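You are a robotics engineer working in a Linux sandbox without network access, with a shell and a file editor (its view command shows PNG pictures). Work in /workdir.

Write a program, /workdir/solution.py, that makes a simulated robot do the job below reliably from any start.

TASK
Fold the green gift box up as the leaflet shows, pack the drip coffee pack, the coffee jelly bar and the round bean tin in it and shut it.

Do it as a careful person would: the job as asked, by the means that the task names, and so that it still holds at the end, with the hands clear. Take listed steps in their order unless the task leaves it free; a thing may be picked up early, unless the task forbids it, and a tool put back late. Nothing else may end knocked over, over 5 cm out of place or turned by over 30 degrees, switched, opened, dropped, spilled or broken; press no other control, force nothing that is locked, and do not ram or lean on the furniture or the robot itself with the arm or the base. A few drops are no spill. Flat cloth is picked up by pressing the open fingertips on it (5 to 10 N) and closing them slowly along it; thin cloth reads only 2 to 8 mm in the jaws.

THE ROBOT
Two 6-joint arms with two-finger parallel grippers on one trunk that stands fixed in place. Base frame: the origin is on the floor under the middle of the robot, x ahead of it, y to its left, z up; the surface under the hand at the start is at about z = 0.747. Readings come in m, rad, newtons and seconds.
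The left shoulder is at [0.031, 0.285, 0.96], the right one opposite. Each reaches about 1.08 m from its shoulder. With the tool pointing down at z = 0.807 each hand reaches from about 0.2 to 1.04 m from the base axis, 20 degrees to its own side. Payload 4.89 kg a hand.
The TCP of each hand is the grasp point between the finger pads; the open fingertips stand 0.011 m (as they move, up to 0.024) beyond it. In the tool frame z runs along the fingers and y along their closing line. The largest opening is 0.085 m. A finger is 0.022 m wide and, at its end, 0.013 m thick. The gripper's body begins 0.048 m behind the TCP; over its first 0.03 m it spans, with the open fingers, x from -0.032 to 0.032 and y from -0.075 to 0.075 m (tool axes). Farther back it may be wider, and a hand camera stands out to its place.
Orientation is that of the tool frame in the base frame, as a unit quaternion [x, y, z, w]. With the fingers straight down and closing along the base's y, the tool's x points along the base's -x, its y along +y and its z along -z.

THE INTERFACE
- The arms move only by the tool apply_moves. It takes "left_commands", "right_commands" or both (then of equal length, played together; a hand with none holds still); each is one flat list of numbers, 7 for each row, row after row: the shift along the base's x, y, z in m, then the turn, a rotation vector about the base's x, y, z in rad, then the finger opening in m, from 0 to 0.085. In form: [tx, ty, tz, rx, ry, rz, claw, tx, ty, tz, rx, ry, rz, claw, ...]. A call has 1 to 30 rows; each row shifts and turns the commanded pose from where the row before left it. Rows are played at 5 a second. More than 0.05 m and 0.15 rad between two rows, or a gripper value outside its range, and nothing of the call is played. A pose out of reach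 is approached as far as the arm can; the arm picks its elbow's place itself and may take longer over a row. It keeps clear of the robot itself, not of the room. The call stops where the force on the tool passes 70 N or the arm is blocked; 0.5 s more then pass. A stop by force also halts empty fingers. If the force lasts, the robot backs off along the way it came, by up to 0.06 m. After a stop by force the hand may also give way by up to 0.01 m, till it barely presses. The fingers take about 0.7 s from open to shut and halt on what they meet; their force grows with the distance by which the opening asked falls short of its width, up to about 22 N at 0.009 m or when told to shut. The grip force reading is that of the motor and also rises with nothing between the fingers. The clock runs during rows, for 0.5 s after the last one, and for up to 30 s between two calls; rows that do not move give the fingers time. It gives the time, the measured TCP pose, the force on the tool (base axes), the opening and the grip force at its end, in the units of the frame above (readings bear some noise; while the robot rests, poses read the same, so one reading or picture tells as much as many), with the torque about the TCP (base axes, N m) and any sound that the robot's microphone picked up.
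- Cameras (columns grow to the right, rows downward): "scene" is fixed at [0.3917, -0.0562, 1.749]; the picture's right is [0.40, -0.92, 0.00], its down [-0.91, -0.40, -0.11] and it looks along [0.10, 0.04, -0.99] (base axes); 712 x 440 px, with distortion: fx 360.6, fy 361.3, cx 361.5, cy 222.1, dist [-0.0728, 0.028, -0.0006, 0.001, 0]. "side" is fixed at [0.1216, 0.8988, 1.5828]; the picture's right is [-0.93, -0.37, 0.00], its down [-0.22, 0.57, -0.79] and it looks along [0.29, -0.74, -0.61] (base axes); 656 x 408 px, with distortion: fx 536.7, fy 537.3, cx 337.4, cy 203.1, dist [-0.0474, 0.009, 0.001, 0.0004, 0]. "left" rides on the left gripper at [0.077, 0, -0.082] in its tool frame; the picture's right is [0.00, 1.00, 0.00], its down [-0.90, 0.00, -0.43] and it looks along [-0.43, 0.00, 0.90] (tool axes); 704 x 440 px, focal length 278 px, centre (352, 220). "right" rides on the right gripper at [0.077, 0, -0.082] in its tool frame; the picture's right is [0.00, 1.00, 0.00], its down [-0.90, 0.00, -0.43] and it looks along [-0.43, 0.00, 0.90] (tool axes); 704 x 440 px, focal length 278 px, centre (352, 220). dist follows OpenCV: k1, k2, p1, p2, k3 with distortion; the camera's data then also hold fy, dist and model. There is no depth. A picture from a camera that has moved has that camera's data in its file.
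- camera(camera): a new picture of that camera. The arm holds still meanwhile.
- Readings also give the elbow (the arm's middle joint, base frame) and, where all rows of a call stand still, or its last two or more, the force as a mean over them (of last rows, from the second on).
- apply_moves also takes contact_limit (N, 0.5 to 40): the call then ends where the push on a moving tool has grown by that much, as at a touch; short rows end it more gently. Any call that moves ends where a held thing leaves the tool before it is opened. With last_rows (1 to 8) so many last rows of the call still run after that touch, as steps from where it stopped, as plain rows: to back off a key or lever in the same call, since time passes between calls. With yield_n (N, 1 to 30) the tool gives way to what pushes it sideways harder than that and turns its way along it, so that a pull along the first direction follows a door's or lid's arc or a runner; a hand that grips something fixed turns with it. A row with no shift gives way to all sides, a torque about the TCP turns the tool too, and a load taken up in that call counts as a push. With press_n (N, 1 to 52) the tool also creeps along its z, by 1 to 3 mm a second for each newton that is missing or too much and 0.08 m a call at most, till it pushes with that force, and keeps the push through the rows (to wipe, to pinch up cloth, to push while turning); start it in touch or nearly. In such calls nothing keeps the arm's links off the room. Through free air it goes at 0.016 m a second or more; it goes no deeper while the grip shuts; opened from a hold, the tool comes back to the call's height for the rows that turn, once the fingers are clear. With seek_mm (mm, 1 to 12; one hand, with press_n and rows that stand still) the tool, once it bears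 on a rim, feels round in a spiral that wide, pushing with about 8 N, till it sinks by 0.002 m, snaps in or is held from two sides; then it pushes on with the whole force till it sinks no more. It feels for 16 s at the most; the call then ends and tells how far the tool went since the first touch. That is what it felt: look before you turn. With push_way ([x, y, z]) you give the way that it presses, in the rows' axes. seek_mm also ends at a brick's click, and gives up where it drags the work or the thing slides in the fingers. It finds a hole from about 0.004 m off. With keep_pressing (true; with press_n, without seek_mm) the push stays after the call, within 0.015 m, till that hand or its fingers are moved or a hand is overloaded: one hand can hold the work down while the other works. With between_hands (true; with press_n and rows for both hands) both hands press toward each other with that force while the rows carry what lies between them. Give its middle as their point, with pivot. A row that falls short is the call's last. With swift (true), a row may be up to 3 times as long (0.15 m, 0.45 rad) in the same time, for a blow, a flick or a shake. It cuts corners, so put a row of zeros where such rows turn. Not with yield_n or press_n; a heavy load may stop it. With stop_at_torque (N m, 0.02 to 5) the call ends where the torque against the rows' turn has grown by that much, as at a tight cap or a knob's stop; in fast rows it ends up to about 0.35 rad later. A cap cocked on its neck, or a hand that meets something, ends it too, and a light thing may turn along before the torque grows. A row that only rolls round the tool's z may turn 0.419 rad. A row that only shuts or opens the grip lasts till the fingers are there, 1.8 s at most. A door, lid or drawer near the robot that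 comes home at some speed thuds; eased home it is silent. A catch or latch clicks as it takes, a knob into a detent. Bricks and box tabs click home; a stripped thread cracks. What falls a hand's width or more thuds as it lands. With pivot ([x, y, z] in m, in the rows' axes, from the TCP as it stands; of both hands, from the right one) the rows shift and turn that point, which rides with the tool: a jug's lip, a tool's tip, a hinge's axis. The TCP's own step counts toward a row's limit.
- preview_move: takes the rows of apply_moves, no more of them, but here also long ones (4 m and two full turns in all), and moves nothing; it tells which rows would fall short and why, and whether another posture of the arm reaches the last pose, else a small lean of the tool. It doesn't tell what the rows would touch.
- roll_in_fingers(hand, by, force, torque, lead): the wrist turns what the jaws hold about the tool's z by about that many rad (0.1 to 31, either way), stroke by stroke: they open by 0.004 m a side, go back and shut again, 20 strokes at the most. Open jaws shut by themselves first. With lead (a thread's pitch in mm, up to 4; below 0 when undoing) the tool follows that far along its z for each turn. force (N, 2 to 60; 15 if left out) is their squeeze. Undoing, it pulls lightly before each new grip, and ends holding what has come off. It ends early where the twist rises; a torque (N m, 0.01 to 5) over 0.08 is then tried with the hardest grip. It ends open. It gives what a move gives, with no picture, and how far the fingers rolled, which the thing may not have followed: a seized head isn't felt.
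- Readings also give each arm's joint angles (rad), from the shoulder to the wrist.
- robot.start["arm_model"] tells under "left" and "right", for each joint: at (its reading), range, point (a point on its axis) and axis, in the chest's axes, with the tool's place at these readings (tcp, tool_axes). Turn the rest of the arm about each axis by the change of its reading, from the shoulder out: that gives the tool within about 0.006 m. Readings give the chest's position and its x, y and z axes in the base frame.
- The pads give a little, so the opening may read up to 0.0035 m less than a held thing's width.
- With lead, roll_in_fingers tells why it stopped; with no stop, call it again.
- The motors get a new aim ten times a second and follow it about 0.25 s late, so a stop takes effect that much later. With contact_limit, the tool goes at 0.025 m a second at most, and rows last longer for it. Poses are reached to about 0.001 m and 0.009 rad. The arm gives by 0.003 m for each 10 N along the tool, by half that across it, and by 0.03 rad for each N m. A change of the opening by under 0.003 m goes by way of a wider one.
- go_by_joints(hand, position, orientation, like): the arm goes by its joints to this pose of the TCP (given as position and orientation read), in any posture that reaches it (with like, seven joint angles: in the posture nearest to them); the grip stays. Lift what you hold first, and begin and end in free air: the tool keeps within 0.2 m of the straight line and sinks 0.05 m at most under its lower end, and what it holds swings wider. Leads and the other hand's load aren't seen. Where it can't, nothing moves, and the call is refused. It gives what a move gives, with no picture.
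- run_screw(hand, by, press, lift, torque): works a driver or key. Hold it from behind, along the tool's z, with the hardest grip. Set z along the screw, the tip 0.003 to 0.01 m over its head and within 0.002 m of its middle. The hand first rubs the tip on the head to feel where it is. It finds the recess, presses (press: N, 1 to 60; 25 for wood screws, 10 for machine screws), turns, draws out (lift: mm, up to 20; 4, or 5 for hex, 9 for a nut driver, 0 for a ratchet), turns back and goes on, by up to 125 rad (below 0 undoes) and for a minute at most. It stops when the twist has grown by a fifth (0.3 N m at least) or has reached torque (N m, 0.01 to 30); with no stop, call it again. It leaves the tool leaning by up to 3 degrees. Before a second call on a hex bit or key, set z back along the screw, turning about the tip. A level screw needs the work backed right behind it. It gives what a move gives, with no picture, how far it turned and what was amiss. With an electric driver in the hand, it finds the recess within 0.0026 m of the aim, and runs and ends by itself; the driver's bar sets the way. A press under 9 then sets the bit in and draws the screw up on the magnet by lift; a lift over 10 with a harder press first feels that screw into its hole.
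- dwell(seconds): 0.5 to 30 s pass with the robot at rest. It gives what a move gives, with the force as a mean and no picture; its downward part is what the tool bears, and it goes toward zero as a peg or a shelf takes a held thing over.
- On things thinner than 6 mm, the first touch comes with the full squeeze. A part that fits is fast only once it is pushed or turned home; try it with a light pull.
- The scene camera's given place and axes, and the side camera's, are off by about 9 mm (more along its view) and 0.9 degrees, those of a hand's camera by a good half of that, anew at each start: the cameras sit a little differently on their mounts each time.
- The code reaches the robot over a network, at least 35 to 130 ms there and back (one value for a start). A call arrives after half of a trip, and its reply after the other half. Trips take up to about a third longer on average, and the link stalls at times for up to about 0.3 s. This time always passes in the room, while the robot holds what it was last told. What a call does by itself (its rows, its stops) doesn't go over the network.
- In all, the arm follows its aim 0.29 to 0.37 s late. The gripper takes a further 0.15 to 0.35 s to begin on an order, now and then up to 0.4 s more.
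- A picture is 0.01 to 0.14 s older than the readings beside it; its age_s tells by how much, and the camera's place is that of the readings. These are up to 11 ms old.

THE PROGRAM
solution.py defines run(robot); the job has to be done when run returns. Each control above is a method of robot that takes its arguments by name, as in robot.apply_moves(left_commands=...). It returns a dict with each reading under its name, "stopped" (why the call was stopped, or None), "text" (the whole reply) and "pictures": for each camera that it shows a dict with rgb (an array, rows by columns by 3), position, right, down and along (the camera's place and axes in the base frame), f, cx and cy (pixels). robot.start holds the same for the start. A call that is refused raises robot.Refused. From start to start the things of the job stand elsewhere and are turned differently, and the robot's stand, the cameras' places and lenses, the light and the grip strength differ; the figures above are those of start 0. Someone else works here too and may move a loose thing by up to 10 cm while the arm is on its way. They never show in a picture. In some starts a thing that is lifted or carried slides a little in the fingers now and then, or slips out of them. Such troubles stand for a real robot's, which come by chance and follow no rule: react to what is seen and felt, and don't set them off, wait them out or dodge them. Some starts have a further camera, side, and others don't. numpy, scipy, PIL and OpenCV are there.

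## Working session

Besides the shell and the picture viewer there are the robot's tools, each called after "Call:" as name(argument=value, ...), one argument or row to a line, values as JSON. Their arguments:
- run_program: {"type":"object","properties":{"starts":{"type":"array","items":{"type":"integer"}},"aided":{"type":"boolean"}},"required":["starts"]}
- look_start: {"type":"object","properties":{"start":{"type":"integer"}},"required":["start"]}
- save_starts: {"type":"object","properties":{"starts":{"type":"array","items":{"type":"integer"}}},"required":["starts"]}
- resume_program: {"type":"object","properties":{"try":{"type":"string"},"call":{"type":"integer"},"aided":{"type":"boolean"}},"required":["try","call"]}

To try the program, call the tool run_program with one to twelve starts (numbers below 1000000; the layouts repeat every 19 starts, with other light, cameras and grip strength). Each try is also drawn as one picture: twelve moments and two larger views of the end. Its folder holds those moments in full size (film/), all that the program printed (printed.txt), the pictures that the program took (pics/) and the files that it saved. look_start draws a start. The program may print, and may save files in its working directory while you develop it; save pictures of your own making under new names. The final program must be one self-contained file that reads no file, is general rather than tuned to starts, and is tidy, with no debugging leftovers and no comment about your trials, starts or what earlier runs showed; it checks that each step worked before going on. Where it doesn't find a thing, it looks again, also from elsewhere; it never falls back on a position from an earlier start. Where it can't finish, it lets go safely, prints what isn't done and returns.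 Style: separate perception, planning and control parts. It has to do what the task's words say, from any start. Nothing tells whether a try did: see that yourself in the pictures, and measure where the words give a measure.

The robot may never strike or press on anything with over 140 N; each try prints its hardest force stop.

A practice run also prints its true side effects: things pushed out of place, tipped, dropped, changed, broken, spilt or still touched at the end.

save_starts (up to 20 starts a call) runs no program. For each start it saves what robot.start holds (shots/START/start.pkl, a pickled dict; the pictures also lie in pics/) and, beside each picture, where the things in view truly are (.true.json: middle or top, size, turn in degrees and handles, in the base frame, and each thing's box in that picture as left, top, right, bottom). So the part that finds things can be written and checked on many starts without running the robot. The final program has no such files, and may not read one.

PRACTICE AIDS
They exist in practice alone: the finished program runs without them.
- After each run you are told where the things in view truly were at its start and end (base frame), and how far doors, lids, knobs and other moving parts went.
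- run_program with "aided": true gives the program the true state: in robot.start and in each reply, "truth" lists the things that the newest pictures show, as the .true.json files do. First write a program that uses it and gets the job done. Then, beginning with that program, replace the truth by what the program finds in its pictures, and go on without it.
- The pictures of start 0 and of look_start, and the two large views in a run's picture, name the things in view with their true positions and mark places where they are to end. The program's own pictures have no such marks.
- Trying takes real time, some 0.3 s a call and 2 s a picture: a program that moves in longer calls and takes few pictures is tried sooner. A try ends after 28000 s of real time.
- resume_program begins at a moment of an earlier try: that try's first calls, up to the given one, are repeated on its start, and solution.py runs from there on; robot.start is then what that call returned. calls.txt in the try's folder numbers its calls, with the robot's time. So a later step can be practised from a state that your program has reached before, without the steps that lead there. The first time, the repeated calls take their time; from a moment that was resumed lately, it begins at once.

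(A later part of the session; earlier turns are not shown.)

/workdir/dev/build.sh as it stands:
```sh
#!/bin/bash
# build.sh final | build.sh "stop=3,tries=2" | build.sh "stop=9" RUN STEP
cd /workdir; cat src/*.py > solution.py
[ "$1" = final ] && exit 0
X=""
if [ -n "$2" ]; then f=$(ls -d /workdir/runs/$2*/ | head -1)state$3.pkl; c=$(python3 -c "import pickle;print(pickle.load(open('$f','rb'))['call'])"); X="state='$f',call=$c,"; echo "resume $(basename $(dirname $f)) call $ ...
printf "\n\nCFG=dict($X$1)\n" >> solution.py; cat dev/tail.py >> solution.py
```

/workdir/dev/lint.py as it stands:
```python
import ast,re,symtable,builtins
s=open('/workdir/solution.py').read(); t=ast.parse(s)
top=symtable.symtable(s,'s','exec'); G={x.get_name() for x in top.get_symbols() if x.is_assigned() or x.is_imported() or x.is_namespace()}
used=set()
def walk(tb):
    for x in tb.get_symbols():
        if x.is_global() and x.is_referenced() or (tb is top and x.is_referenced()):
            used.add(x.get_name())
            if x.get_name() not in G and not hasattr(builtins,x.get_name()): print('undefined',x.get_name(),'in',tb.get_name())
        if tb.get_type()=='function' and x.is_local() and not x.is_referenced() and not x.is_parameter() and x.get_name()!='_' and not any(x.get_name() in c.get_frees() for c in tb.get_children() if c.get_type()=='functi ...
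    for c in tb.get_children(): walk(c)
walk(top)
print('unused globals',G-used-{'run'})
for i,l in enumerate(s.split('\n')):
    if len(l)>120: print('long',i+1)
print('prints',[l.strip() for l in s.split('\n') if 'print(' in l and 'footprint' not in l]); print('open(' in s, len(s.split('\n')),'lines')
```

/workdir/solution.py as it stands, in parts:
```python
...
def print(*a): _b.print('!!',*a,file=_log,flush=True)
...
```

Call:
resume_program(
  try="086_start333",
  call=319,
  aided=true,
)

```text
start 333: the program ran to its end; ended at 1020 s after 426 calls; force stops 0; side effects: none; picture: runs/100_start333/film.png
truly, at the start (base frame, m): green gift box middle [0.677, -0.052, 0.748], turned -98.0 degrees; drip coffee pack middle [0.665, 0.262, 0.758], turned 97.0 degrees; green gift box inside top [0.681, -0.052, 0.749], turned -98.0 degrees; coffee jelly bar middle [0.722, 0.346, 0.757], turned -180.0 degrees; round bean tin middle [0.62, -0.37, 0.758], turned -73.0 degrees; green gift box right front ear middle [0.575, -0.151, 0.748], turned to -0.0 degrees (shut 90.0, open 0.0); green gift box right outer wall middle [0.659, -0.173, 0.748], turned to -0.0 degrees (shut 90.0, open 0.0); green gift box right wall top middle [0.654, -0.207, 0.748], turned to 0.0 degrees (shut 90.0, open 0.0); green gift box front wall middle [0.59, -0.039, 0.748], turned to 0.0 degrees (shut 90.0, open 0.0); green gift box right inner wall middle [0.649, -0.241, 0.748], turned to 0.0 degrees (shut 90.0, open 0.0); green gift box right back ear middle [0.746, -0.176, 0.748], turned to 0.0 degrees (shut 90.0, open 0.0); green gift box left inner wall middle [0.705, 0.137, 0.748], turned to 0.0 degrees (shut 90.0, open 0.0); green gift box left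 front ear middle [0.608, 0.073, 0.748], turned to -0.0 degrees (shut 90.0, open 0.0); green gift box left wall top middle [0.7, 0.104, 0.748], turned to 0.0 degrees (shut 90.0, open 0.0); green gift box back wall middle [0.764, -0.065, 0.748], turned to -0.0 degrees (shut 90.0, open 0.0); green gift box left outer wall middle [0.695, 0.07, 0.748], turned to -0.0 degrees (shut 90.0, open 0.0)
truly, at the end (base frame, m): green gift box middle [0.663, 0.047, 0.748], turned -88.0 degrees; drip coffee pack middle [0.661, 0.097, 0.76], turned -178.0 degrees; green gift box inside top [0.667, 0.047, 0.749], turned -88.0 degrees; coffee jelly bar middle [0.668, -0.013, 0.759], turned 180.0 degrees; round bean tin middle [0.62, -0.37, 0.758], turned -73.0 degrees; green gift box left lid wing middle [0.725, 0.155, 0.868], turned to 0.3 degrees (shut 90.0, open 0.0); green gift box right lid wing middle [0.732, -0.058, 0.868], turned to -0.8 degrees (shut 90.0, open 0.0); green gift box tuck flap middle [0.735, 0.049, 0.95], turned to 0.2 degrees (shut 90.0, open 0.0); green gift box left wall top middle [0.66, 0.135, 0.812], turned to 88.3 degrees (shut 90.0, open 0.0); green gift box right wall top middle [0.666, -0.042, 0.812], turned to 88.7 degrees (shut 90.0, open 0.0); green gift box left outer wall middle [0.66, 0.138, 0.78], turned to 89.6 degrees (shut 90.0, open 0.0); green gift box right outer wall middle [0.666, -0.044, 0.78], turned to 89.6 degrees (shut 90.0, open 0.0); green gift box left inner wall middle [0.66, 0.133, 0.781], turned to 91.0 degrees (shut 90.0, open 0.0); green gift box left back ear middle [0.693, 0.136, 0.78], turned to 89.5 degrees (shut 90.0, open 0.0); green gift box right inner wall middle [0.666, -0.039, 0.781], turned to 90.6 degrees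 (shut 90.0, open 0.0); green gift box right front ear middle [0.634, -0.043, 0.779], turned to 89.5 degrees (shut 90.0, open 0.0)
truly, parts that move: green gift box right front ear turns from 90 (shut) to 0 (open) degrees: -0 at the start, -0 to 89.5 on the way, 89.5 at the end; green gift box right outer wall turns from 90 (shut) to 0 (open) degrees: -0 at the start, -0 to 89.8 on the way, 89.6 at the end; green gift box right wall top turns from 90 (shut) to 0 (open) degrees: 0 at the start, 0 to 88.7 on the way, 88.7 at the end; green gift box front wall turns from 90 (shut) to 0 (open) degrees: 0 at the start, 0 to 89.3 on the way, 89.1 at the end; green gift box right inner wall turns from 90 (shut) to 0 (open) degrees: 0 at the start, 0 to 90.6 on the way, 90.6 at the end; green gift box right back ear turns from 90 (shut) to 0 (open) degrees: 0 at the start, 0 to 89.5 on the way, 89.5 at the end; green gift box left inner wall turns from 90 (shut) to 0 (open) degrees: 0 at the start, 0 to 91.1 on the way, 91 at the end; green gift box left front ear turns from 90 (shut) to 0 (open) degrees: -0 at the start, -0 to 90 on the way, 89.5 at the end
```

```bash
cd /workdir; grep -E "TRIAL|!!|==|drag:1682<draw_off|drag:[0-9]*<draw_off.*(jel|cof)=|>>" runs/100_start333/log.txt | grep -v before | cut -c1-170
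```

```text
TRIAL coffee shoved box(657,102,2) u0 v58 y-0 e84.2 f-42.4
  406 609s drag:1682<draw_off_walls:1695 L[-1,-4,6]w0.3 
  407 610s drag:1683<draw_off_walls:1695 L[-2,3,9]w0.3 cof=(656,154,13,-178,0)
TRIAL coffee cleared box(657,103,2) u1 v50 y-0 e76.2 f-41.7
   >> heard: thud
   >> stopped in row 8 (left hand): the held thing left the tool; the commanded pose is now the measured one
!! Trouble: stopped in row 8 (left hand): the held thing left the tool.
TRIAL jelly shoved box(661,68,2) u0 v-68 y-0 e84.2 f-44.7
  546 768s drag:1681<draw_off_walls:1695 R[0,0,0]w0.0 cof=(659,116,13,-178,0)
  547 770s drag:1682<draw_off_walls:1695 R[0,0,7]w0.0 
  548 772s drag:1683<draw_off_walls:1695 R[0,-2,8]w0.0 jel=(664,8,12,-179,0)
TRIAL jelly cleared box(661,66,2) u1 v-58 y-1 e75.0 f-44.6
TRIAL jelly shoved box(661,63,2) u2 v-68 y-0 e84.3 f-42.7
  592 826s drag:1682<draw_off_walls:1695 R[-1,-2,9]w0.0 
  593 828s drag:1683<draw_off_walls:1695 R[0,-4,10]w0.0 jel=(666,4,12,-178,0)
TRIAL jelly cleared box(661,63,2) u3 v-59 y0 e75.2 f-42.0
TRIAL jelly shoved box(662,58,2) u2 v-68 y-0 e84.3 f-42.7
  637 886s drag:1682<draw_off_walls:1695 R[-1,-2,9]w0.0 
  638 888s drag:1683<draw_off_walls:1695 R[-1,-5,9]w0.0 jel=(667,-1,12,-178,0)
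TRIAL jelly cleared box(662,58,2) u3 v-59 y-0 e75.3 f-42.3
TRIAL jelly shoved box(662,55,2) u1 v-68 y-0 e84.3 f-43.7
  682 943s drag:1682<draw_off_walls:1695 R[-1,-2,7]w0.1 
  683 945s drag:1683<draw_off_walls:1695 R[0,-2,9]w0.1 jel=(667,-5,12,-178,0)
TRIAL jelly cleared box(662,55,2) u3 v-60 y0 e76.2 f-42.0
TRIAL jelly shoved box(663,50,2) u2 v-68 y0 e84.4 f-43.0
  725 997s drag:1680<draw_off_walls:1695 R[0,-1,0]w0.2 y=47 cof=(661,97,13,-178,0) jel=(667,-21,12,-178,0)
  727 1001s drag:1682<draw_off_walls:1695 R[0,-2,8]w0.2 
  728 1002s drag:1683<draw_off_walls:1695 R[1,-5,6]w0.2 jel=(668,-12,12,180,0)
TRIAL jelly cleared box(663,47,2) u3 v-60 y-2 e77.6 f-42.5
TRIAL coffee end box(663,47,2) u-0 v50 y0 e76.1 f-42.9
TRIAL jelly end box(663,47,2) u3 v-60 y-2 e77.6 f-42.5
!! END
```

```bash
cd /workdir; dev/build.sh final; python3 dev/lint.py | grep -v "unused local"; python3 -c "import solution; print('ok')"; cp solution.py dev/final_101.py; rm -rf dev/src_101; cp -r src dev/src_101; grep -n "CFG\|truth\|open(" solution.py | head; awk 'length>120' solution.py | wc -l
```

```text
unused globals set()
prints ['print(f"Trouble: {mishap}.")', 'print(f"Could not {what}: {mishap}.")', 'print("Not done: " + "; ".join(what for what, _, _ in steps[done:]) + ".")', 'print("The box is folded, packed and shut.")']
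False 1847 lines
ok
0
```

Call:
run_program(
  starts=[364,365,366,367,368,369,370,371,372,373,374,375],
  aided=false,
)

```text
start 364: the program ran to its end; ended at 747 s after 483 calls; force stops 0; side effects: none; picture: runs/101_start364/film.png
truly, at the start (base frame, m): green gift box middle [0.642, 0.098, 0.748], turned -72.0 degrees; drip coffee pack middle [0.875, 0.339, 0.758], turned 31.0 degrees; green gift box inside top [0.646, 0.099, 0.749], turned -72.0 degrees; coffee jelly bar middle [0.854, 0.203, 0.759], turned 39.0 degrees; round bean tin middle [0.691, -0.2, 0.758], turned 104.0 degrees; green gift box right front ear middle [0.595, -0.037, 0.748], turned to -0.0 degrees (shut 90.0, open 0.0); green gift box right inner wall middle [0.701, -0.084, 0.748], turned to -0.0 degrees (shut 90.0, open 0.0); green gift box right wall top middle [0.69, -0.052, 0.748], turned to -0.0 degrees (shut 90.0, open 0.0); green gift box right outer wall middle [0.68, -0.019, 0.748], turned to -0.0 degrees (shut 90.0, open 0.0); green gift box left inner wall middle [0.584, 0.28, 0.748], turned to -0.0 degrees (shut 90.0, open 0.0); green gift box front wall middle [0.559, 0.071, 0.748], turned to 0.0 degrees (shut 90.0, open 0.0); green gift box left wall top middle [0.594, 0.247, 0.748], turned to -0.0 degrees (shut 90.0, open 0.0); green gift box right back ear middle [0.759, 0.016, 0.748], turned to 0.0 degrees (shut 90.0, open 0.0); green gift box left outer wall middle [0.604, 0.215, 0.748], turned to 0.0 degrees (shut 90.0, open 0.0); green gift box left front ear middle [0.525, 0.179, 0.748], turned to 0.0 degrees (shut 90.0, open 0.0); green gift box left back ear middle [0.69, 0.232, 0.748], turned to 0.0 degrees (shut 90.0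, open 0.0)
truly, at the end (base frame, m): green gift box middle [0.616, 0.064, 0.748], turned -92.0 degrees; drip coffee pack middle [0.62, 0.114, 0.76], turned -2.0 degrees; green gift box inside top [0.62, 0.064, 0.749], turned -92.0 degrees; coffee jelly bar middle [0.612, 0.005, 0.759], turned -3.0 degrees; round bean tin middle [0.616, 0.054, 0.76], turned 98.0 degrees; green gift box right wall top middle [0.613, -0.025, 0.812], turned to 88.8 degrees (shut 90.0, open 0.0); green gift box left wall top middle [0.619, 0.152, 0.812], turned to 88.5 degrees (shut 90.0, open 0.0); green gift box right lid wing middle [0.612, -0.019, 0.788], turned to 89.0 degrees (shut 90.0, open 0.0); green gift box left lid wing middle [0.618, 0.147, 0.788], turned to 89.0 degrees (shut 90.0, open 0.0); green gift box right outer wall middle [0.613, -0.027, 0.78], turned to 89.6 degrees (shut 90.0, open 0.0); green gift box left outer wall middle [0.619, 0.155, 0.78], turned to 89.6 degrees (shut 90.0, open 0.0); green gift box right inner wall middle [0.613, -0.022, 0.781], turned to 90.6 degrees (shut 90.0, open 0.0); green gift box left inner wall middle [0.619, 0.149, 0.781], turned to 90.8 degrees (shut 90.0, open 0.0); green gift box right back ear middle [0.644, -0.026, 0.778], turned to 89.5 degrees (shut 90.0, open 0.0); green gift box left front ear middle [0.587, 0.153, 0.779], turned to 89.5 degrees (shut 90.0, open 0.0); green gift box right front ear middle [0.582, -0.024, 0.779], turned to 89.5 degrees (shut 90.0, open 0.0)
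truly, parts that move: green gift box right front ear turns from 90 (shut) to 0 (open) degrees: -0 at the start, -0 to 131.1 on the way, 89.5 at the end; green gift box right inner wall turns from 90 (shut) to 0 (open) degrees: -0 at the start, -0 to 105.4 on the way, 90.6 at the end; green gift box right wall top turns from 90 (shut) to 0 (open) degrees: -0 at the start, -0.5 to 101.8 on the way, 88.8 at the end; green gift box right outer wall turns from 90 (shut) to 0 (open) degrees: -0 at the start, -0.5 to 90.4 on the way, 89.6 at the end; green gift box left inner wall turns from 90 (shut) to 0 (open) degrees: -0 at the start, -0 to 96.4 on the way, 90.8 at the end; green gift box front wall turns from 90 (shut) to 0 (open) degrees: 0 at the start, -25.3 to 136.6 on the way, 89.5 at the end; green gift box left wall top turns from 90 (shut) to 0 (open) degrees: -0 at the start, -0 to 102.7 on the way, 88.5 at the end; green gift box right back ear turns from 90 (shut) to 0 (open) degrees: 0 at the start, 0 to 137.9 on the way, 89.5 at the end
The box is folded, packed and shut.

start 365: the program ran to its end; ended at 775 s after 515 calls; force stops 0; side effects: none; picture: runs/101_start365/film.png
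truly, at the start (base frame, m): green gift box middle [0.591, 0.075, 0.748], turned -53.0 degrees; drip coffee pack middle [0.657, 0.33, 0.759], turned -118.0 degrees; green gift box inside top [0.594, 0.078, 0.749], turned -53.0 degrees; coffee jelly bar middle [0.762, 0.303, 0.759], turned -56.0 degrees; round bean tin middle [0.691, -0.338, 0.758], turned 154.0 degrees; green gift box left lid wing middle [0.668, 0.266, 0.748], turned to -0.0 degrees (shut 90.0, open 0.0); green gift box left back ear middle [0.592, 0.218, 0.748], turned to 0.0 degrees (shut 90.0, open 0.0); green gift box right front ear middle [0.589, -0.067, 0.748], turned to -0.0 degrees (shut 90.0, open 0.0); green gift box left inner wall middle [0.476, 0.228, 0.748], turned to -0.0 degrees (shut 90.0, open 0.0); green gift box left wall top middle [0.496, 0.201, 0.748], turned to -0.0 degrees (shut 90.0, open 0.0); green gift box front wall middle [0.52, 0.023, 0.748], turned to -0.0 degrees (shut 90.0, open 0.0); green gift box right outer wall middle [0.664, -0.023, 0.748], turned to -0.0 degrees (shut 90.0, open 0.0); green gift box left outer wall middle [0.517, 0.174, 0.748], turned to 0.0 degrees (shut 90.0, open 0.0); green gift box right wall top middle [0.685, -0.051, 0.748], turned to -0.0 degrees (shut 90.0, open 0.0); green gift box right inner wall middle [0.705, -0.078, 0.748], turned to -0.0 degrees (shut 90.0, open 0.0); green gift box lid middle [0.731, 0.18, 0.748], turned to 0.0 degrees (shut 90.0, open 0.0)
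truly, at the end (base frame, m): green gift box middle [0.597, 0.069, 0.748], turned -91.0 degrees; drip coffee pack middle [0.6, 0.119, 0.76], turned 178.0 degrees; green gift box inside top [0.601, 0.069, 0.749], turned -91.0 degrees; coffee jelly bar middle [0.598, 0.006, 0.759], turned -2.0 degrees; round bean tin middle [0.598, 0.058, 0.76], turned 153.0 degrees; green gift box left wall top middle [0.598, 0.157, 0.812], turned to 88.5 degrees (shut 90.0, open 0.0); green gift box right wall top middle [0.596, -0.02, 0.812], turned to 87.8 degrees (shut 90.0, open 0.0); green gift box left lid wing middle [0.599, 0.152, 0.788], turned to 89.0 degrees (shut 90.0, open 0.0); green gift box left outer wall middle [0.598, 0.16, 0.78], turned to 89.6 degrees (shut 90.0, open 0.0); green gift box right lid wing middle [0.597, -0.014, 0.788], turned to 89.0 degrees (shut 90.0, open 0.0); green gift box right outer wall middle [0.596, -0.022, 0.78], turned to 89.6 degrees (shut 90.0, open 0.0); green gift box left inner wall middle [0.598, 0.155, 0.781], turned to 90.9 degrees (shut 90.0, open 0.0); green gift box right inner wall middle [0.596, -0.017, 0.781], turned to 91.6 degrees (shut 90.0, open 0.0); green gift box left front ear middle [0.568, 0.158, 0.778], turned to 89.5 degrees (shut 90.0, open 0.0); green gift box left back ear middle [0.63, 0.157, 0.778], turned to 89.5 degrees (shut 90.0, open 0.0); green gift box right back ear middle [0.627, -0.02, 0.778], turned to 89.5 degrees (shut 90.0, open 0.0)
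truly, parts that move: green gift box left lid wing turns from 90 (shut) to 0 (open) degrees: -0 at the start, -0 to 91.5 on the way, 89 at the end; green gift box left back ear turns from 90 (shut) to 0 (open) degrees: 0 at the start, 0 to 139.2 on the way, 89.5 at the end; green gift box right front ear turns from 90 (shut) to 0 (open) degrees: -0 at the start, -0 to 136.1 on the way, 89.5 at the end; green gift box left inner wall turns from 90 (shut) to 0 (open) degrees: -0 at the start, -0 to 106.9 on the way, 90.9 at the end; green gift box left wall top turns from 90 (shut) to 0 (open) degrees: -0 at the start, -0.4 to 103.6 on the way, 88.5 at the end; green gift box front wall turns from 90 (shut) to 0 (open) degrees: -0 at the start, -25.5 to 136.5 on the way, 90.5 at the end; green gift box right outer wall turns from 90 (shut) to 0 (open) degrees: -0 at the start, -0.5 to 91.3 on the way, 89.6 at the end; green gift box left outer wall turns from 90 (shut) to 0 (open) degrees: 0 at the start, -0.5 to 91.9 on the way, 89.6 at the end
The box is folded, packed and shut.

start 366: the program ran to its end; ended at 732 s after 443 calls; force stops 0; side effects: none; picture: runs/101_start366/film.png
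truly, at the start (base frame, m): green gift box middle [0.719, 0.025, 0.748], turned 125.0 degrees; drip coffee pack middle [0.633, 0.453, 0.758], turned 66.0 degrees; green gift box inside top [0.715, 0.022, 0.749], turned 125.0 degrees; coffee jelly bar middle [0.96, 0.32, 0.757], turned -126.0 degrees; round bean tin middle [0.655, -0.379, 0.758], turned 170.0 degrees; green gift box tuck flap middle [0.508, -0.125, 0.748], turned to -0.0 degrees (shut 90.0, open 0.0); green gift box right inner wall middle [0.608, 0.18, 0.748], turned to 0.0 degrees (shut 90.0, open 0.0); green gift box lid middle [0.576, -0.077, 0.748], turned to -0.0 degrees (shut 90.0, open 0.0); green gift box left lid wing middle [0.637, -0.164, 0.748], turned to 0.0 degrees (shut 90.0, open 0.0); green gift box right wall top middle [0.628, 0.153, 0.748], turned to 0.0 degrees (shut 90.0, open 0.0); green gift box right front ear middle [0.724, 0.167, 0.748], turned to -0.0 degrees (shut 90.0, open 0.0); green gift box right lid wing middle [0.514, 0.01, 0.748], turned to 0.0 degrees (shut 90.0, open 0.0); green gift box back wall middle [0.647, -0.026, 0.748], turned to -0.0 degrees (shut 90.0, open 0.0); green gift box right outer wall middle [0.648, 0.125, 0.748], turned to -0.0 degrees (shut 90.0, open 0.0); green gift box left back ear middle [0.714, -0.118, 0.748], turned to 0.0 degrees (shut 90.0, open 0.0); green gift box right back ear middle [0.583, 0.067, 0.748], turned to 0.0 degrees (shut 90.0, open 0.0)
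truly, at the end (base frame, m): green gift box middle [0.661, 0.063, 0.748], turned -88.0 degrees; drip coffee pack middle [0.662, 0.112, 0.76], turned 2.0 degrees; green gift box inside top [0.665, 0.063, 0.749], turned -88.0 degrees; round bean tin middle [0.657, 0.053, 0.76], turned 170.0 degrees; green gift box left wall top middle [0.658, 0.151, 0.812], turned to 88.5 degrees (shut 90.0, open 0.0); green gift box right wall top middle [0.663, -0.026, 0.812], turned to 88.3 degrees (shut 90.0, open 0.0); green gift box left lid wing middle [0.658, 0.145, 0.788], turned to 89.0 degrees (shut 90.0, open 0.0); green gift box left outer wall middle [0.658, 0.154, 0.78], turned to 89.6 degrees (shut 90.0, open 0.0); green gift box right lid wing middle [0.663, -0.02, 0.788], turned to 89.0 degrees (shut 90.0, open 0.0); green gift box left inner wall middle [0.658, 0.148, 0.781], turned to 90.9 degrees (shut 90.0, open 0.0); green gift box right outer wall middle [0.663, -0.028, 0.78], turned to 89.6 degrees (shut 90.0, open 0.0); green gift box left back ear middle [0.689, 0.152, 0.778], turned to 89.5 degrees (shut 90.0, open 0.0); green gift box right inner wall middle [0.663, -0.023, 0.781], turned to 91.1 degrees (shut 90.0, open 0.0); green gift box left front ear middle [0.627, 0.15, 0.778], turned to 89.5 degrees (shut 90.0, open 0.0); green gift box right front ear middle [0.632, -0.027, 0.778], turned to 89.5 degrees (shut 90.0, open 0.0); green gift box right back ear middle [0.694, -0.025, 0.778], turned to 89.5 degrees (shut 90.0, open 0.0)
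truly, parts that move: green gift box tuck flap turns from 90 (shut) to 0 (open) degrees: -0 at the start, -0 to 137.1 on the way, 89.7 at the end; green gift box right inner wall turns from 90 (shut) to 0 (open) degrees: 0 at the start, 0 to 105.3 on the way, 91.1 at the end; green gift box lid turns from 90 (shut) to 0 (open) degrees: -0 at the start, -8.5 to 90 on the way, 90 at the end; green gift box left lid wing turns from 90 (shut) to 0 (open) degrees: 0 at the start, 0 to 92.2 on the way, 89 at the end; green gift box right wall top turns from 90 (shut) to 0 (open) degrees: 0 at the start, -0.1 to 102.8 on the way, 88.3 at the end; green gift box right front ear turns from 90 (shut) to 0 (open) degrees: -0 at the start, -0 to 133.7 on the way, 89.5 at the end; green gift box right lid wing turns from 90 (shut) to 0 (open) degrees: 0 at the start, -9.7 to 94.3 on the way, 89 at the end; green gift box back wall turns from 90 (shut) to 0 (open) degrees: -0 at the start, -0 to 134.1 on the way, 90.3 at the end
The box is folded, packed and shut.

start 367: the program ran to its end; ended at 742 s after 477 calls; force stops 0; side effects: none; picture: runs/101_start367/film.png
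truly, at the start (base frame, m): green gift box middle [0.684, 0.066, 0.748], turned -46.0 degrees; drip coffee pack middle [0.8, 0.398, 0.758], turned -82.0 degrees; green gift box inside top [0.687, 0.069, 0.749], turned -46.0 degrees; coffee jelly bar middle [0.888, 0.399, 0.757], turned -110.0 degrees; round bean tin middle [0.766, -0.199, 0.758], turned 126.0 degrees; green gift box front wall middle [0.621, 0.005, 0.748], turned to 0.0 degrees (shut 90.0, open 0.0); green gift box right front ear middle [0.701, -0.075, 0.748], turned to -0.0 degrees (shut 90.0, open 0.0); green gift box left inner wall middle [0.55, 0.203, 0.748], turned to -0.0 degrees (shut 90.0, open 0.0); green gift box left wall top middle [0.574, 0.179, 0.748], turned to -0.0 degrees (shut 90.0, open 0.0); green gift box left front ear middle [0.543, 0.087, 0.748], turned to -0.0 degrees (shut 90.0, open 0.0); green gift box left back ear middle [0.666, 0.208, 0.748], turned to 0.0 degrees (shut 90.0, open 0.0); green gift box left outer wall middle [0.598, 0.154, 0.748], turned to -0.0 degrees (shut 90.0, open 0.0); green gift box right outer wall middle [0.77, -0.022, 0.748], turned to -0.0 degrees (shut 90.0, open 0.0); green gift box left lid wing middle [0.735, 0.265, 0.748], turned to 0.0 degrees (shut 90.0, open 0.0); green gift box right wall top middle [0.794, -0.046, 0.748], turned to 0.0 degrees (shut 90.0, open 0.0); green gift box right inner wall middle [0.817, -0.07, 0.748], turned to 0.0 degrees (shut 90.0, open 0.0)
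truly, at the end (base frame, m): green gift box middle [0.638, 0.064, 0.748], turned -91.0 degrees; drip coffee pack middle [0.641, 0.114, 0.76], turned -1.0 degrees; green gift box inside top [0.642, 0.064, 0.749], turned -91.0 degrees; coffee jelly bar middle [0.639, 0.003, 0.759], turned 179.0 degrees; round bean tin middle [0.641, 0.052, 0.76], turned 125.0 degrees; green gift box left wall top middle [0.639, 0.153, 0.812], turned to 88.1 degrees (shut 90.0, open 0.0); green gift box right wall top middle [0.637, -0.025, 0.812], turned to 88.5 degrees (shut 90.0, open 0.0); green gift box left lid wing middle [0.639, 0.147, 0.787], turned to 89.1 degrees (shut 90.0, open 0.0); green gift box left outer wall middle [0.639, 0.155, 0.78], turned to 89.6 degrees (shut 90.0, open 0.0); green gift box right lid wing middle [0.637, -0.019, 0.787], turned to 89.1 degrees (shut 90.0, open 0.0); green gift box right outer wall middle [0.637, -0.027, 0.78], turned to 89.6 degrees (shut 90.0, open 0.0); green gift box left inner wall middle [0.639, 0.15, 0.781], turned to 91.3 degrees (shut 90.0, open 0.0); green gift box left front ear middle [0.608, 0.153, 0.779], turned to 89.5 degrees (shut 90.0, open 0.0); green gift box right inner wall middle [0.637, -0.022, 0.781], turned to 90.9 degrees (shut 90.0, open 0.0); green gift box left back ear middle [0.67, 0.152, 0.778], turned to 89.5 degrees (shut 90.0, open 0.0); green gift box right back ear middle [0.668, -0.025, 0.778], turned to 89.5 degrees (shut 90.0, open 0.0)
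truly, parts that move: green gift box front wall turns from 90 (shut) to 0 (open) degrees: 0 at the start, -23.9 to 135.5 on the way, 89.6 at the end; green gift box right front ear turns from 90 (shut) to 0 (open) degrees: -0 at the start, -0 to 138.3 on the way, 89.5 at the end; green gift box left inner wall turns from 90 (shut) to 0 (open) degrees: -0 at the start, -0 to 96.7 on the way, 91.3 at the end; green gift box left wall top turns from 90 (shut) to 0 (open) degrees: -0 at the start, -0.1 to 103.2 on the way, 88.1 at the end; green gift box left front ear turns from 90 (shut) to 0 (open) degrees: -0 at the start, -0.1 to 133.4 on the way, 89.5 at the end; green gift box left back ear turns from 90 (shut) to 0 (open) degrees: 0 at the start, 0 to 136 on the way, 89.5 at the end; green gift box left outer wall turns from 90 (shut) to 0 (open) degrees: -0 at the start, -0.4 to 90.4 on the way, 89.6 at the end; green gift box right outer wall turns from 90 (shut) to 0 (open) degrees: -0 at the start, -0.5 to 90.4 on the way, 89.6 at the end
The box is folded, packed and shut.

start 368: the program ran to its end; ended at 767 s after 483 calls; force stops 0; side effects: none; picture: runs/101_start368/film.png
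truly, at the start (base frame, m): green gift box middle [0.696, 0.031, 0.748], turned -69.0 degrees; drip coffee pack middle [0.672, 0.372, 0.758], turned 31.0 degrees; green gift box inside top [0.7, 0.033, 0.749], turned -69.0 degrees; coffee jelly bar middle [0.81, 0.257, 0.757], turned 35.0 degrees; round bean tin middle [0.635, -0.395, 0.758], turned -12.0 degrees; green gift box left inner wall middle [0.628, 0.21, 0.748], turned to 0.0 degrees (shut 90.0, open 0.0); green gift box left wall top middle [0.64, 0.178, 0.748], turned to 0.0 degrees (shut 90.0, open 0.0); green gift box right front ear middle [0.656, -0.105, 0.748], turned to -0.0 degrees (shut 90.0, open 0.0); green gift box left outer wall middle [0.653, 0.146, 0.748], turned to -0.0 degrees (shut 90.0, open 0.0); green gift box front wall middle [0.614, 0.0, 0.748], turned to 0.0 degrees (shut 90.0, open 0.0); green gift box left back ear middle [0.737, 0.168, 0.748], turned to 0.0 degrees (shut 90.0, open 0.0); green gift box right outer wall middle [0.74, -0.084, 0.748], turned to -0.0 degrees (shut 90.0, open 0.0); green gift box right wall top middle [0.752, -0.116, 0.748], turned to 0.0 degrees (shut 90.0, open 0.0); green gift box left front ear middle [0.575, 0.106, 0.748], turned to -0.0 degrees (shut 90.0, open 0.0); green gift box right inner wall middle [0.764, -0.147, 0.748], turned to 0.0 degrees (shut 90.0, open 0.0); green gift box left lid wing middle [0.823, 0.193, 0.748], turned to 0.0 degrees (shut 90.0, open 0.0)
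truly, at the end (base frame, m): green gift box middle [0.656, 0.068, 0.748], turned -86.0 degrees; drip coffee pack middle [0.654, 0.118, 0.76], turned 3.0 degrees; green gift box inside top [0.66, 0.068, 0.749], turned -86.0 degrees; coffee jelly bar middle [0.66, 0.008, 0.759], turned 3.0 degrees; round bean tin middle [0.657, 0.057, 0.76], turned -10.0 degrees; green gift box left wall top middle [0.65, 0.156, 0.812], turned to 88.5 degrees (shut 90.0, open 0.0); green gift box right wall top middle [0.662, -0.021, 0.812], turned to 88.4 degrees (shut 90.0, open 0.0); green gift box left lid wing middle [0.651, 0.15, 0.787], turned to 89.0 degrees (shut 90.0, open 0.0); green gift box left outer wall middle [0.65, 0.158, 0.78], turned to 89.6 degrees (shut 90.0, open 0.0); green gift box right lid wing middle [0.662, -0.015, 0.787], turned to 89.1 degrees (shut 90.0, open 0.0); green gift box right outer wall middle [0.662, -0.023, 0.78], turned to 89.6 degrees (shut 90.0, open 0.0); green gift box left inner wall middle [0.651, 0.153, 0.781], turned to 90.8 degrees (shut 90.0, open 0.0); green gift box left back ear middle [0.682, 0.158, 0.778], turned to 89.5 degrees (shut 90.0, open 0.0); green gift box right inner wall middle [0.661, -0.018, 0.781], turned to 90.9 degrees (shut 90.0, open 0.0); green gift box right front ear middle [0.63, -0.023, 0.779], turned to 89.5 degrees (shut 90.0, open 0.0); green gift box left front ear middle [0.619, 0.154, 0.779], turned to 89.5 degrees (shut 90.0, open 0.0)
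truly, parts that move: green gift box left inner wall turns from 90 (shut) to 0 (open) degrees: 0 at the start, 0 to 102.6 on the way, 90.8 at the end; green gift box left wall top turns from 90 (shut) to 0 (open) degrees: 0 at the start, -0.2 to 102.5 on the way, 88.5 at the end; green gift box right front ear turns from 90 (shut) to 0 (open) degrees: -0 at the start, -0 to 135.1 on the way, 89.5 at the end; green gift box left outer wall turns from 90 (shut) to 0 (open) degrees: -0 at the start, -0 to 90.7 on the way, 89.6 at the end; green gift box front wall turns from 90 (shut) to 0 (open) degrees: 0 at the start, -26 to 135.5 on the way, 88.8 at the end; green gift box left back ear turns from 90 (shut) to 0 (open) degrees: 0 at the start, 0 to 137.3 on the way, 89.5 at the end; green gift box right outer wall turns from 90 (shut) to 0 (open) degrees: -0 at the start, -0 to 93.3 on the way, 89.6 at the end; green gift box right wall top turns from 90 (shut) to 0 (open) degrees: 0 at the start, -0.3 to 100.6 on the way, 88.4 at the end
The box is folded, packed and shut.

start 369: the program ran to its end; ended at 778 s after 485 calls; force stops 0; side effects: none; picture: runs/101_start369/film.png
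truly, at the start (base frame, m): green gift box middle [0.707, 0.159, 0.748], turned -61.0 degrees; drip coffee pack middle [0.71, 0.468, 0.758], turned -36.0 degrees; green gift box inside top [0.71, 0.161, 0.749], turned -61.0 degrees; coffee jelly bar middle [0.882, 0.33, 0.759], turned -61.0 degrees; round bean tin middle [0.702, -0.23, 0.758], turned -28.0 degrees; green gift box left inner wall middle [0.613, 0.326, 0.748], turned to -0.0 degrees (shut 90.0, open 0.0); green gift box left wall top middle [0.63, 0.296, 0.748], turned to -0.0 degrees (shut 90.0, open 0.0); green gift box right front ear middle [0.687, 0.018, 0.748], turned to -0.0 degrees (shut 90.0, open 0.0); green gift box left outer wall middle [0.646, 0.267, 0.748], turned to 0.0 degrees (shut 90.0, open 0.0); green gift box left front ear middle [0.576, 0.216, 0.748], turned to 0.0 degrees (shut 90.0, open 0.0); green gift box front wall middle [0.63, 0.116, 0.748], turned to 0.0 degrees (shut 90.0, open 0.0); green gift box left back ear middle [0.726, 0.3, 0.748], turned to 0.0 degrees (shut 90.0, open 0.0); green gift box right outer wall middle [0.767, 0.052, 0.748], turned to -0.0 degrees (shut 90.0, open 0.0); green gift box right wall top middle [0.784, 0.022, 0.748], turned to -0.0 degrees (shut 90.0, open 0.0); green gift box right inner wall middle [0.8, -0.007, 0.748], turned to -0.0 degrees (shut 90.0, open 0.0); green gift box left lid wing middle [0.808, 0.339, 0.748], turned to 0.0 degrees (shut 90.0, open 0.0)
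truly, at the end (base frame, m): green gift box middle [0.606, 0.065, 0.748], turned -90.0 degrees; drip coffee pack middle [0.609, 0.117, 0.76], turned -1.0 degrees; coffee jelly bar middle [0.608, 0.006, 0.759], turned 0.0 degrees; round bean tin middle [0.606, 0.056, 0.76], turned -27.0 degrees; green gift box left wall top middle [0.606, 0.154, 0.812], turned to 88.1 degrees (shut 90.0, open 0.0); green gift box right wall top middle [0.605, -0.024, 0.812], turned to 88.4 degrees (shut 90.0, open 0.0); green gift box left lid wing middle [0.606, 0.148, 0.788], turned to 89.0 degrees (shut 90.0, open 0.0); green gift box left outer wall middle [0.606, 0.156, 0.78], turned to 89.6 degrees (shut 90.0, open 0.0); green gift box right lid wing middle [0.604, -0.018, 0.788], turned to 89.0 degrees (shut 90.0, open 0.0); green gift box left inner wall middle [0.606, 0.151, 0.781], turned to 91.3 degrees (shut 90.0, open 0.0); green gift box right outer wall middle [0.605, -0.026, 0.78], turned to 89.6 degrees (shut 90.0, open 0.0); green gift box left back ear middle [0.637, 0.153, 0.778], turned to 89.5 degrees (shut 90.0, open 0.0); green gift box right inner wall middle [0.605, -0.021, 0.781], turned to 91.0 degrees (shut 90.0, open 0.0); green gift box right front ear middle [0.574, -0.023, 0.778], turned to 89.5 degrees (shut 90.0, open 0.0); green gift box lid middle [0.606, 0.065, 0.812], turned to 88.9 degrees (shut 90.0, open 0.0); green gift box tuck flap middle [0.552, 0.065, 0.784], turned to 90.7 degrees (shut 90.0, open 0.0)
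truly, parts that move: green gift box left inner wall turns from 90 (shut) to 0 (open) degrees: -0 at the start, -0 to 92.1 on the way, 91.3 at the end; green gift box left wall top turns from 90 (shut) to 0 (open) degrees: -0 at the start, -0 to 103.6 on the way, 88.1 at the end; green gift box right front ear turns from 90 (shut) to 0 (open) degrees: -0 at the start, -0 to 132.3 on the way, 89.5 at the end; green gift box left outer wall turns from 90 (shut) to 0 (open) degrees: 0 at the start, -0.3 to 90.7 on the way, 89.6 at the end; green gift box left front ear turns from 90 (shut) to 0 (open) degrees: 0 at the start, 0 to 137.5 on the way, 89.5 at the end; green gift box front wall turns from 90 (shut) to 0 (open) degrees: 0 at the start, -25.9 to 136.2 on the way, 89.8 at the end; green gift box left back ear turns from 90 (shut) to 0 (open) degrees: 0 at the start, 0 to 139.2 on the way, 89.5 at the end; green gift box right outer wall turns from 90 (shut) to 0 (open) degrees: -0 at the start, -0.1 to 90.4 on the way, 89.6 at the end
The box is folded, packed and shut.

start 370: the program ran to its end; ended at 748 s after 491 calls; force stops 0; side effects: none; picture: runs/101_start370/film.png
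truly, at the start (base frame, m): green gift box middle [0.751, -0.028, 0.748], turned -83.0 degrees; drip coffee pack middle [0.823, 0.254, 0.758], turned -75.0 degrees; green gift box inside top [0.755, -0.027, 0.749], turned -83.0 degrees; coffee jelly bar middle [0.685, 0.322, 0.757], turned 58.0 degrees; round bean tin middle [0.788, -0.318, 0.758], turned 115.0 degrees; green gift box right front ear middle [0.679, -0.151, 0.748], turned to -0.0 degrees (shut 90.0, open 0.0); green gift box left inner wall middle [0.727, 0.162, 0.748], turned to 0.0 degrees (shut 90.0, open 0.0); green gift box front wall middle [0.664, -0.039, 0.748], turned to 0.0 degrees (shut 90.0, open 0.0); green gift box right outer wall middle [0.766, -0.15, 0.748], turned to -0.0 degrees (shut 90.0, open 0.0); green gift box right wall top middle [0.771, -0.184, 0.748], turned to 0.0 degrees (shut 90.0, open 0.0); green gift box left front ear middle [0.651, 0.074, 0.748], turned to -0.0 degrees (shut 90.0, open 0.0); green gift box right inner wall middle [0.775, -0.217, 0.748], turned to 0.0 degrees (shut 90.0, open 0.0); green gift box left wall top middle [0.731, 0.128, 0.748], turned to 0.0 degrees (shut 90.0, open 0.0); green gift box left outer wall middle [0.736, 0.094, 0.748], turned to -0.0 degrees (shut 90.0, open 0.0); green gift box right back ear middle [0.851, -0.129, 0.748], turned to 0.0 degrees (shut 90.0, open 0.0); green gift box back wall middle [0.838, -0.017, 0.748], turned to -0.0 degrees (shut 90.0, open 0.0)
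truly, at the end (base frame, m): green gift box middle [0.646, 0.065, 0.748], turned -91.0 degrees; drip coffee pack middle [0.649, 0.118, 0.76], turned -2.0 degrees; green gift box inside top [0.65, 0.065, 0.749], turned -91.0 degrees; coffee jelly bar middle [0.648, 0.004, 0.759], turned -2.0 degrees; round bean tin middle [0.647, 0.056, 0.76], turned 115.0 degrees; green gift box left wall top middle [0.647, 0.154, 0.812], turned to 88.8 degrees (shut 90.0, open 0.0); green gift box right wall top middle [0.646, -0.024, 0.812], turned to 87.0 degrees (shut 90.0, open 0.0); green gift box left lid wing middle [0.647, 0.148, 0.787], turned to 89.0 degrees (shut 90.0, open 0.0); green gift box right lid wing middle [0.646, -0.018, 0.787], turned to 89.1 degrees (shut 90.0, open 0.0); green gift box left outer wall middle [0.647, 0.156, 0.78], turned to 89.6 degrees (shut 90.0, open 0.0); green gift box right outer wall middle [0.646, -0.026, 0.78], turned to 89.6 degrees (shut 90.0, open 0.0); green gift box left inner wall middle [0.647, 0.151, 0.781], turned to 90.6 degrees (shut 90.0, open 0.0); green gift box right inner wall middle [0.646, -0.021, 0.781], turned to 92.3 degrees (shut 90.0, open 0.0); green gift box left front ear middle [0.616, 0.154, 0.779], turned to 89.5 degrees (shut 90.0, open 0.0); green gift box left back ear middle [0.678, 0.153, 0.778], turned to 89.5 degrees (shut 90.0, open 0.0); green gift box right front ear middle [0.614, -0.023, 0.779], turned to 89.5 degrees (shut 90.0, open 0.0)
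truly, parts that move: green gift box right front ear turns from 90 (shut) to 0 (open) degrees: -0 at the start, -0 to 136.6 on the way, 89.5 at the end; green gift box left inner wall turns from 90 (shut) to 0 (open) degrees: 0 at the start, 0 to 105.9 on the way, 90.6 at the end; green gift box front wall turns from 90 (shut) to 0 (open) degrees: 0 at the start, -24.2 to 135.2 on the way, 89.4 at the end; green gift box right outer wall turns from 90 (shut) to 0 (open) degrees: -0 at the start, -0.4 to 90.4 on the way, 89.6 at the end; green gift box right wall top turns from 90 (shut) to 0 (open) degrees: 0 at the start, -0.4 to 103.7 on the way, 87 at the end; green gift box left front ear turns from 90 (shut) to 0 (open) degrees: -0 at the start, -0 to 135.5 on the way, 89.5 at the end; green gift box right inner wall turns from 90 (shut) to 0 (open) degrees: 0 at the start, 0 to 93 on the way, 92.3 at the end; green gift box left wall top turns from 90 (shut) to 0 (open) degrees: 0 at the start, 0 to 103.8 on the way, 88.8 at the end
The box is folded, packed and shut.

start 371: the program ran to its end; ended at 762 s after 489 calls; force stops 0; side effects: none; picture: runs/101_start371/film.png
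truly, at the start (base frame, m): green gift box middle [0.677, -0.052, 0.748], turned -98.0 degrees; drip coffee pack middle [0.665, 0.262, 0.758], turned 97.0 degrees; green gift box inside top [0.681, -0.052, 0.749], turned -98.0 degrees; coffee jelly bar middle [0.722, 0.346, 0.757], turned -180.0 degrees; round bean tin middle [0.62, -0.37, 0.758], turned -73.0 degrees; green gift box right front ear middle [0.575, -0.151, 0.748], turned to -0.0 degrees (shut 90.0, open 0.0); green gift box right wall top middle [0.654, -0.207, 0.748], turned to 0.0 degrees (shut 90.0, open 0.0); green gift box right inner wall middle [0.649, -0.241, 0.748], turned to 0.0 degrees (shut 90.0, open 0.0); green gift box right outer wall middle [0.659, -0.173, 0.748], turned to -0.0 degrees (shut 90.0, open 0.0); green gift box front wall middle [0.59, -0.039, 0.748], turned to 0.0 degrees (shut 90.0, open 0.0); green gift box right back ear middle [0.746, -0.176, 0.748], turned to 0.0 degrees (shut 90.0, open 0.0); green gift box left inner wall middle [0.705, 0.137, 0.748], turned to 0.0 degrees (shut 90.0, open 0.0); green gift box left wall top middle [0.7, 0.104, 0.748], turned to 0.0 degrees (shut 90.0, open 0.0); green gift box back wall middle [0.764, -0.065, 0.748], turned to -0.0 degrees (shut 90.0, open 0.0); green gift box left front ear middle [0.608, 0.073, 0.748], turned to -0.0 degrees (shut 90.0, open 0.0); green gift box left outer wall middle [0.695, 0.07, 0.748], turned to -0.0 degrees (shut 90.0, open 0.0)
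truly, at the end (base frame, m): green gift box middle [0.649, 0.067, 0.748], turned -90.0 degrees; drip coffee pack middle [0.652, 0.12, 0.76], turned -180.0 degrees; green gift box inside top [0.653, 0.067, 0.749], turned -90.0 degrees; coffee jelly bar middle [0.647, 0.008, 0.759], turned 178.0 degrees; round bean tin middle [0.648, 0.061, 0.76], turned -78.0 degrees; green gift box left wall top middle [0.648, 0.155, 0.812], turned to 88.3 degrees (shut 90.0, open 0.0); green gift box right wall top middle [0.649, -0.022, 0.812], turned to 87.7 degrees (shut 90.0, open 0.0); green gift box left lid wing middle [0.648, 0.15, 0.789], turned to 89.0 degrees (shut 90.0, open 0.0); green gift box right lid wing middle [0.649, -0.016, 0.789], turned to 89.0 degrees (shut 90.0, open 0.0); green gift box left outer wall middle [0.648, 0.158, 0.78], turned to 89.6 degrees (shut 90.0, open 0.0); green gift box right outer wall middle [0.649, -0.024, 0.78], turned to 89.6 degrees (shut 90.0, open 0.0); green gift box left inner wall middle [0.648, 0.152, 0.781], turned to 91.0 degrees (shut 90.0, open 0.0); green gift box right inner wall middle [0.649, -0.019, 0.781], turned to 91.7 degrees (shut 90.0, open 0.0); green gift box right front ear middle [0.618, -0.022, 0.779], turned to 89.5 degrees (shut 90.0, open 0.0); green gift box left front ear middle [0.616, 0.155, 0.779], turned to 89.5 degrees (shut 90.0, open 0.0); green gift box left back ear middle [0.679, 0.155, 0.778], turned to 89.5 degrees (shut 90.0, open 0.0)
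truly, parts that move: green gift box right front ear turns from 90 (shut) to 0 (open) degrees: -0 at the start, -0 to 135.7 on the way, 89.5 at the end; green gift box right wall top turns from 90 (shut) to 0 (open) degrees: 0 at the start, 0 to 103.1 on the way, 87.7 at the end; green gift box right inner wall turns from 90 (shut) to 0 (open) degrees: 0 at the start, 0 to 92.3 on the way, 91.7 at the end; green gift box right outer wall turns from 90 (shut) to 0 (open) degrees: -0 at the start, -0.5 to 90.4 on the way, 89.6 at the end; green gift box front wall turns from 90 (shut) to 0 (open) degrees: 0 at the start, -24.6 to 137 on the way, 88.7 at the end; green gift box right back ear turns from 90 (shut) to 0 (open) degrees: 0 at the start, 0 to 141.1 on the way, 89.5 at the end; green gift box left inner wall turns from 90 (shut) to 0 (open) degrees: 0 at the start, 0 to 94.1 on the way, 91 at the end; green gift box left wall top turns from 90 (shut) to 0 (open) degrees: 0 at the start, 0 to 103.2 on the way, 88.3 at the end
The box is folded, packed and shut.

start 372: the program ran to its end; ended at 811 s after 549 calls; force stops 0; side effects: none; picture: runs/101_start372/film.png
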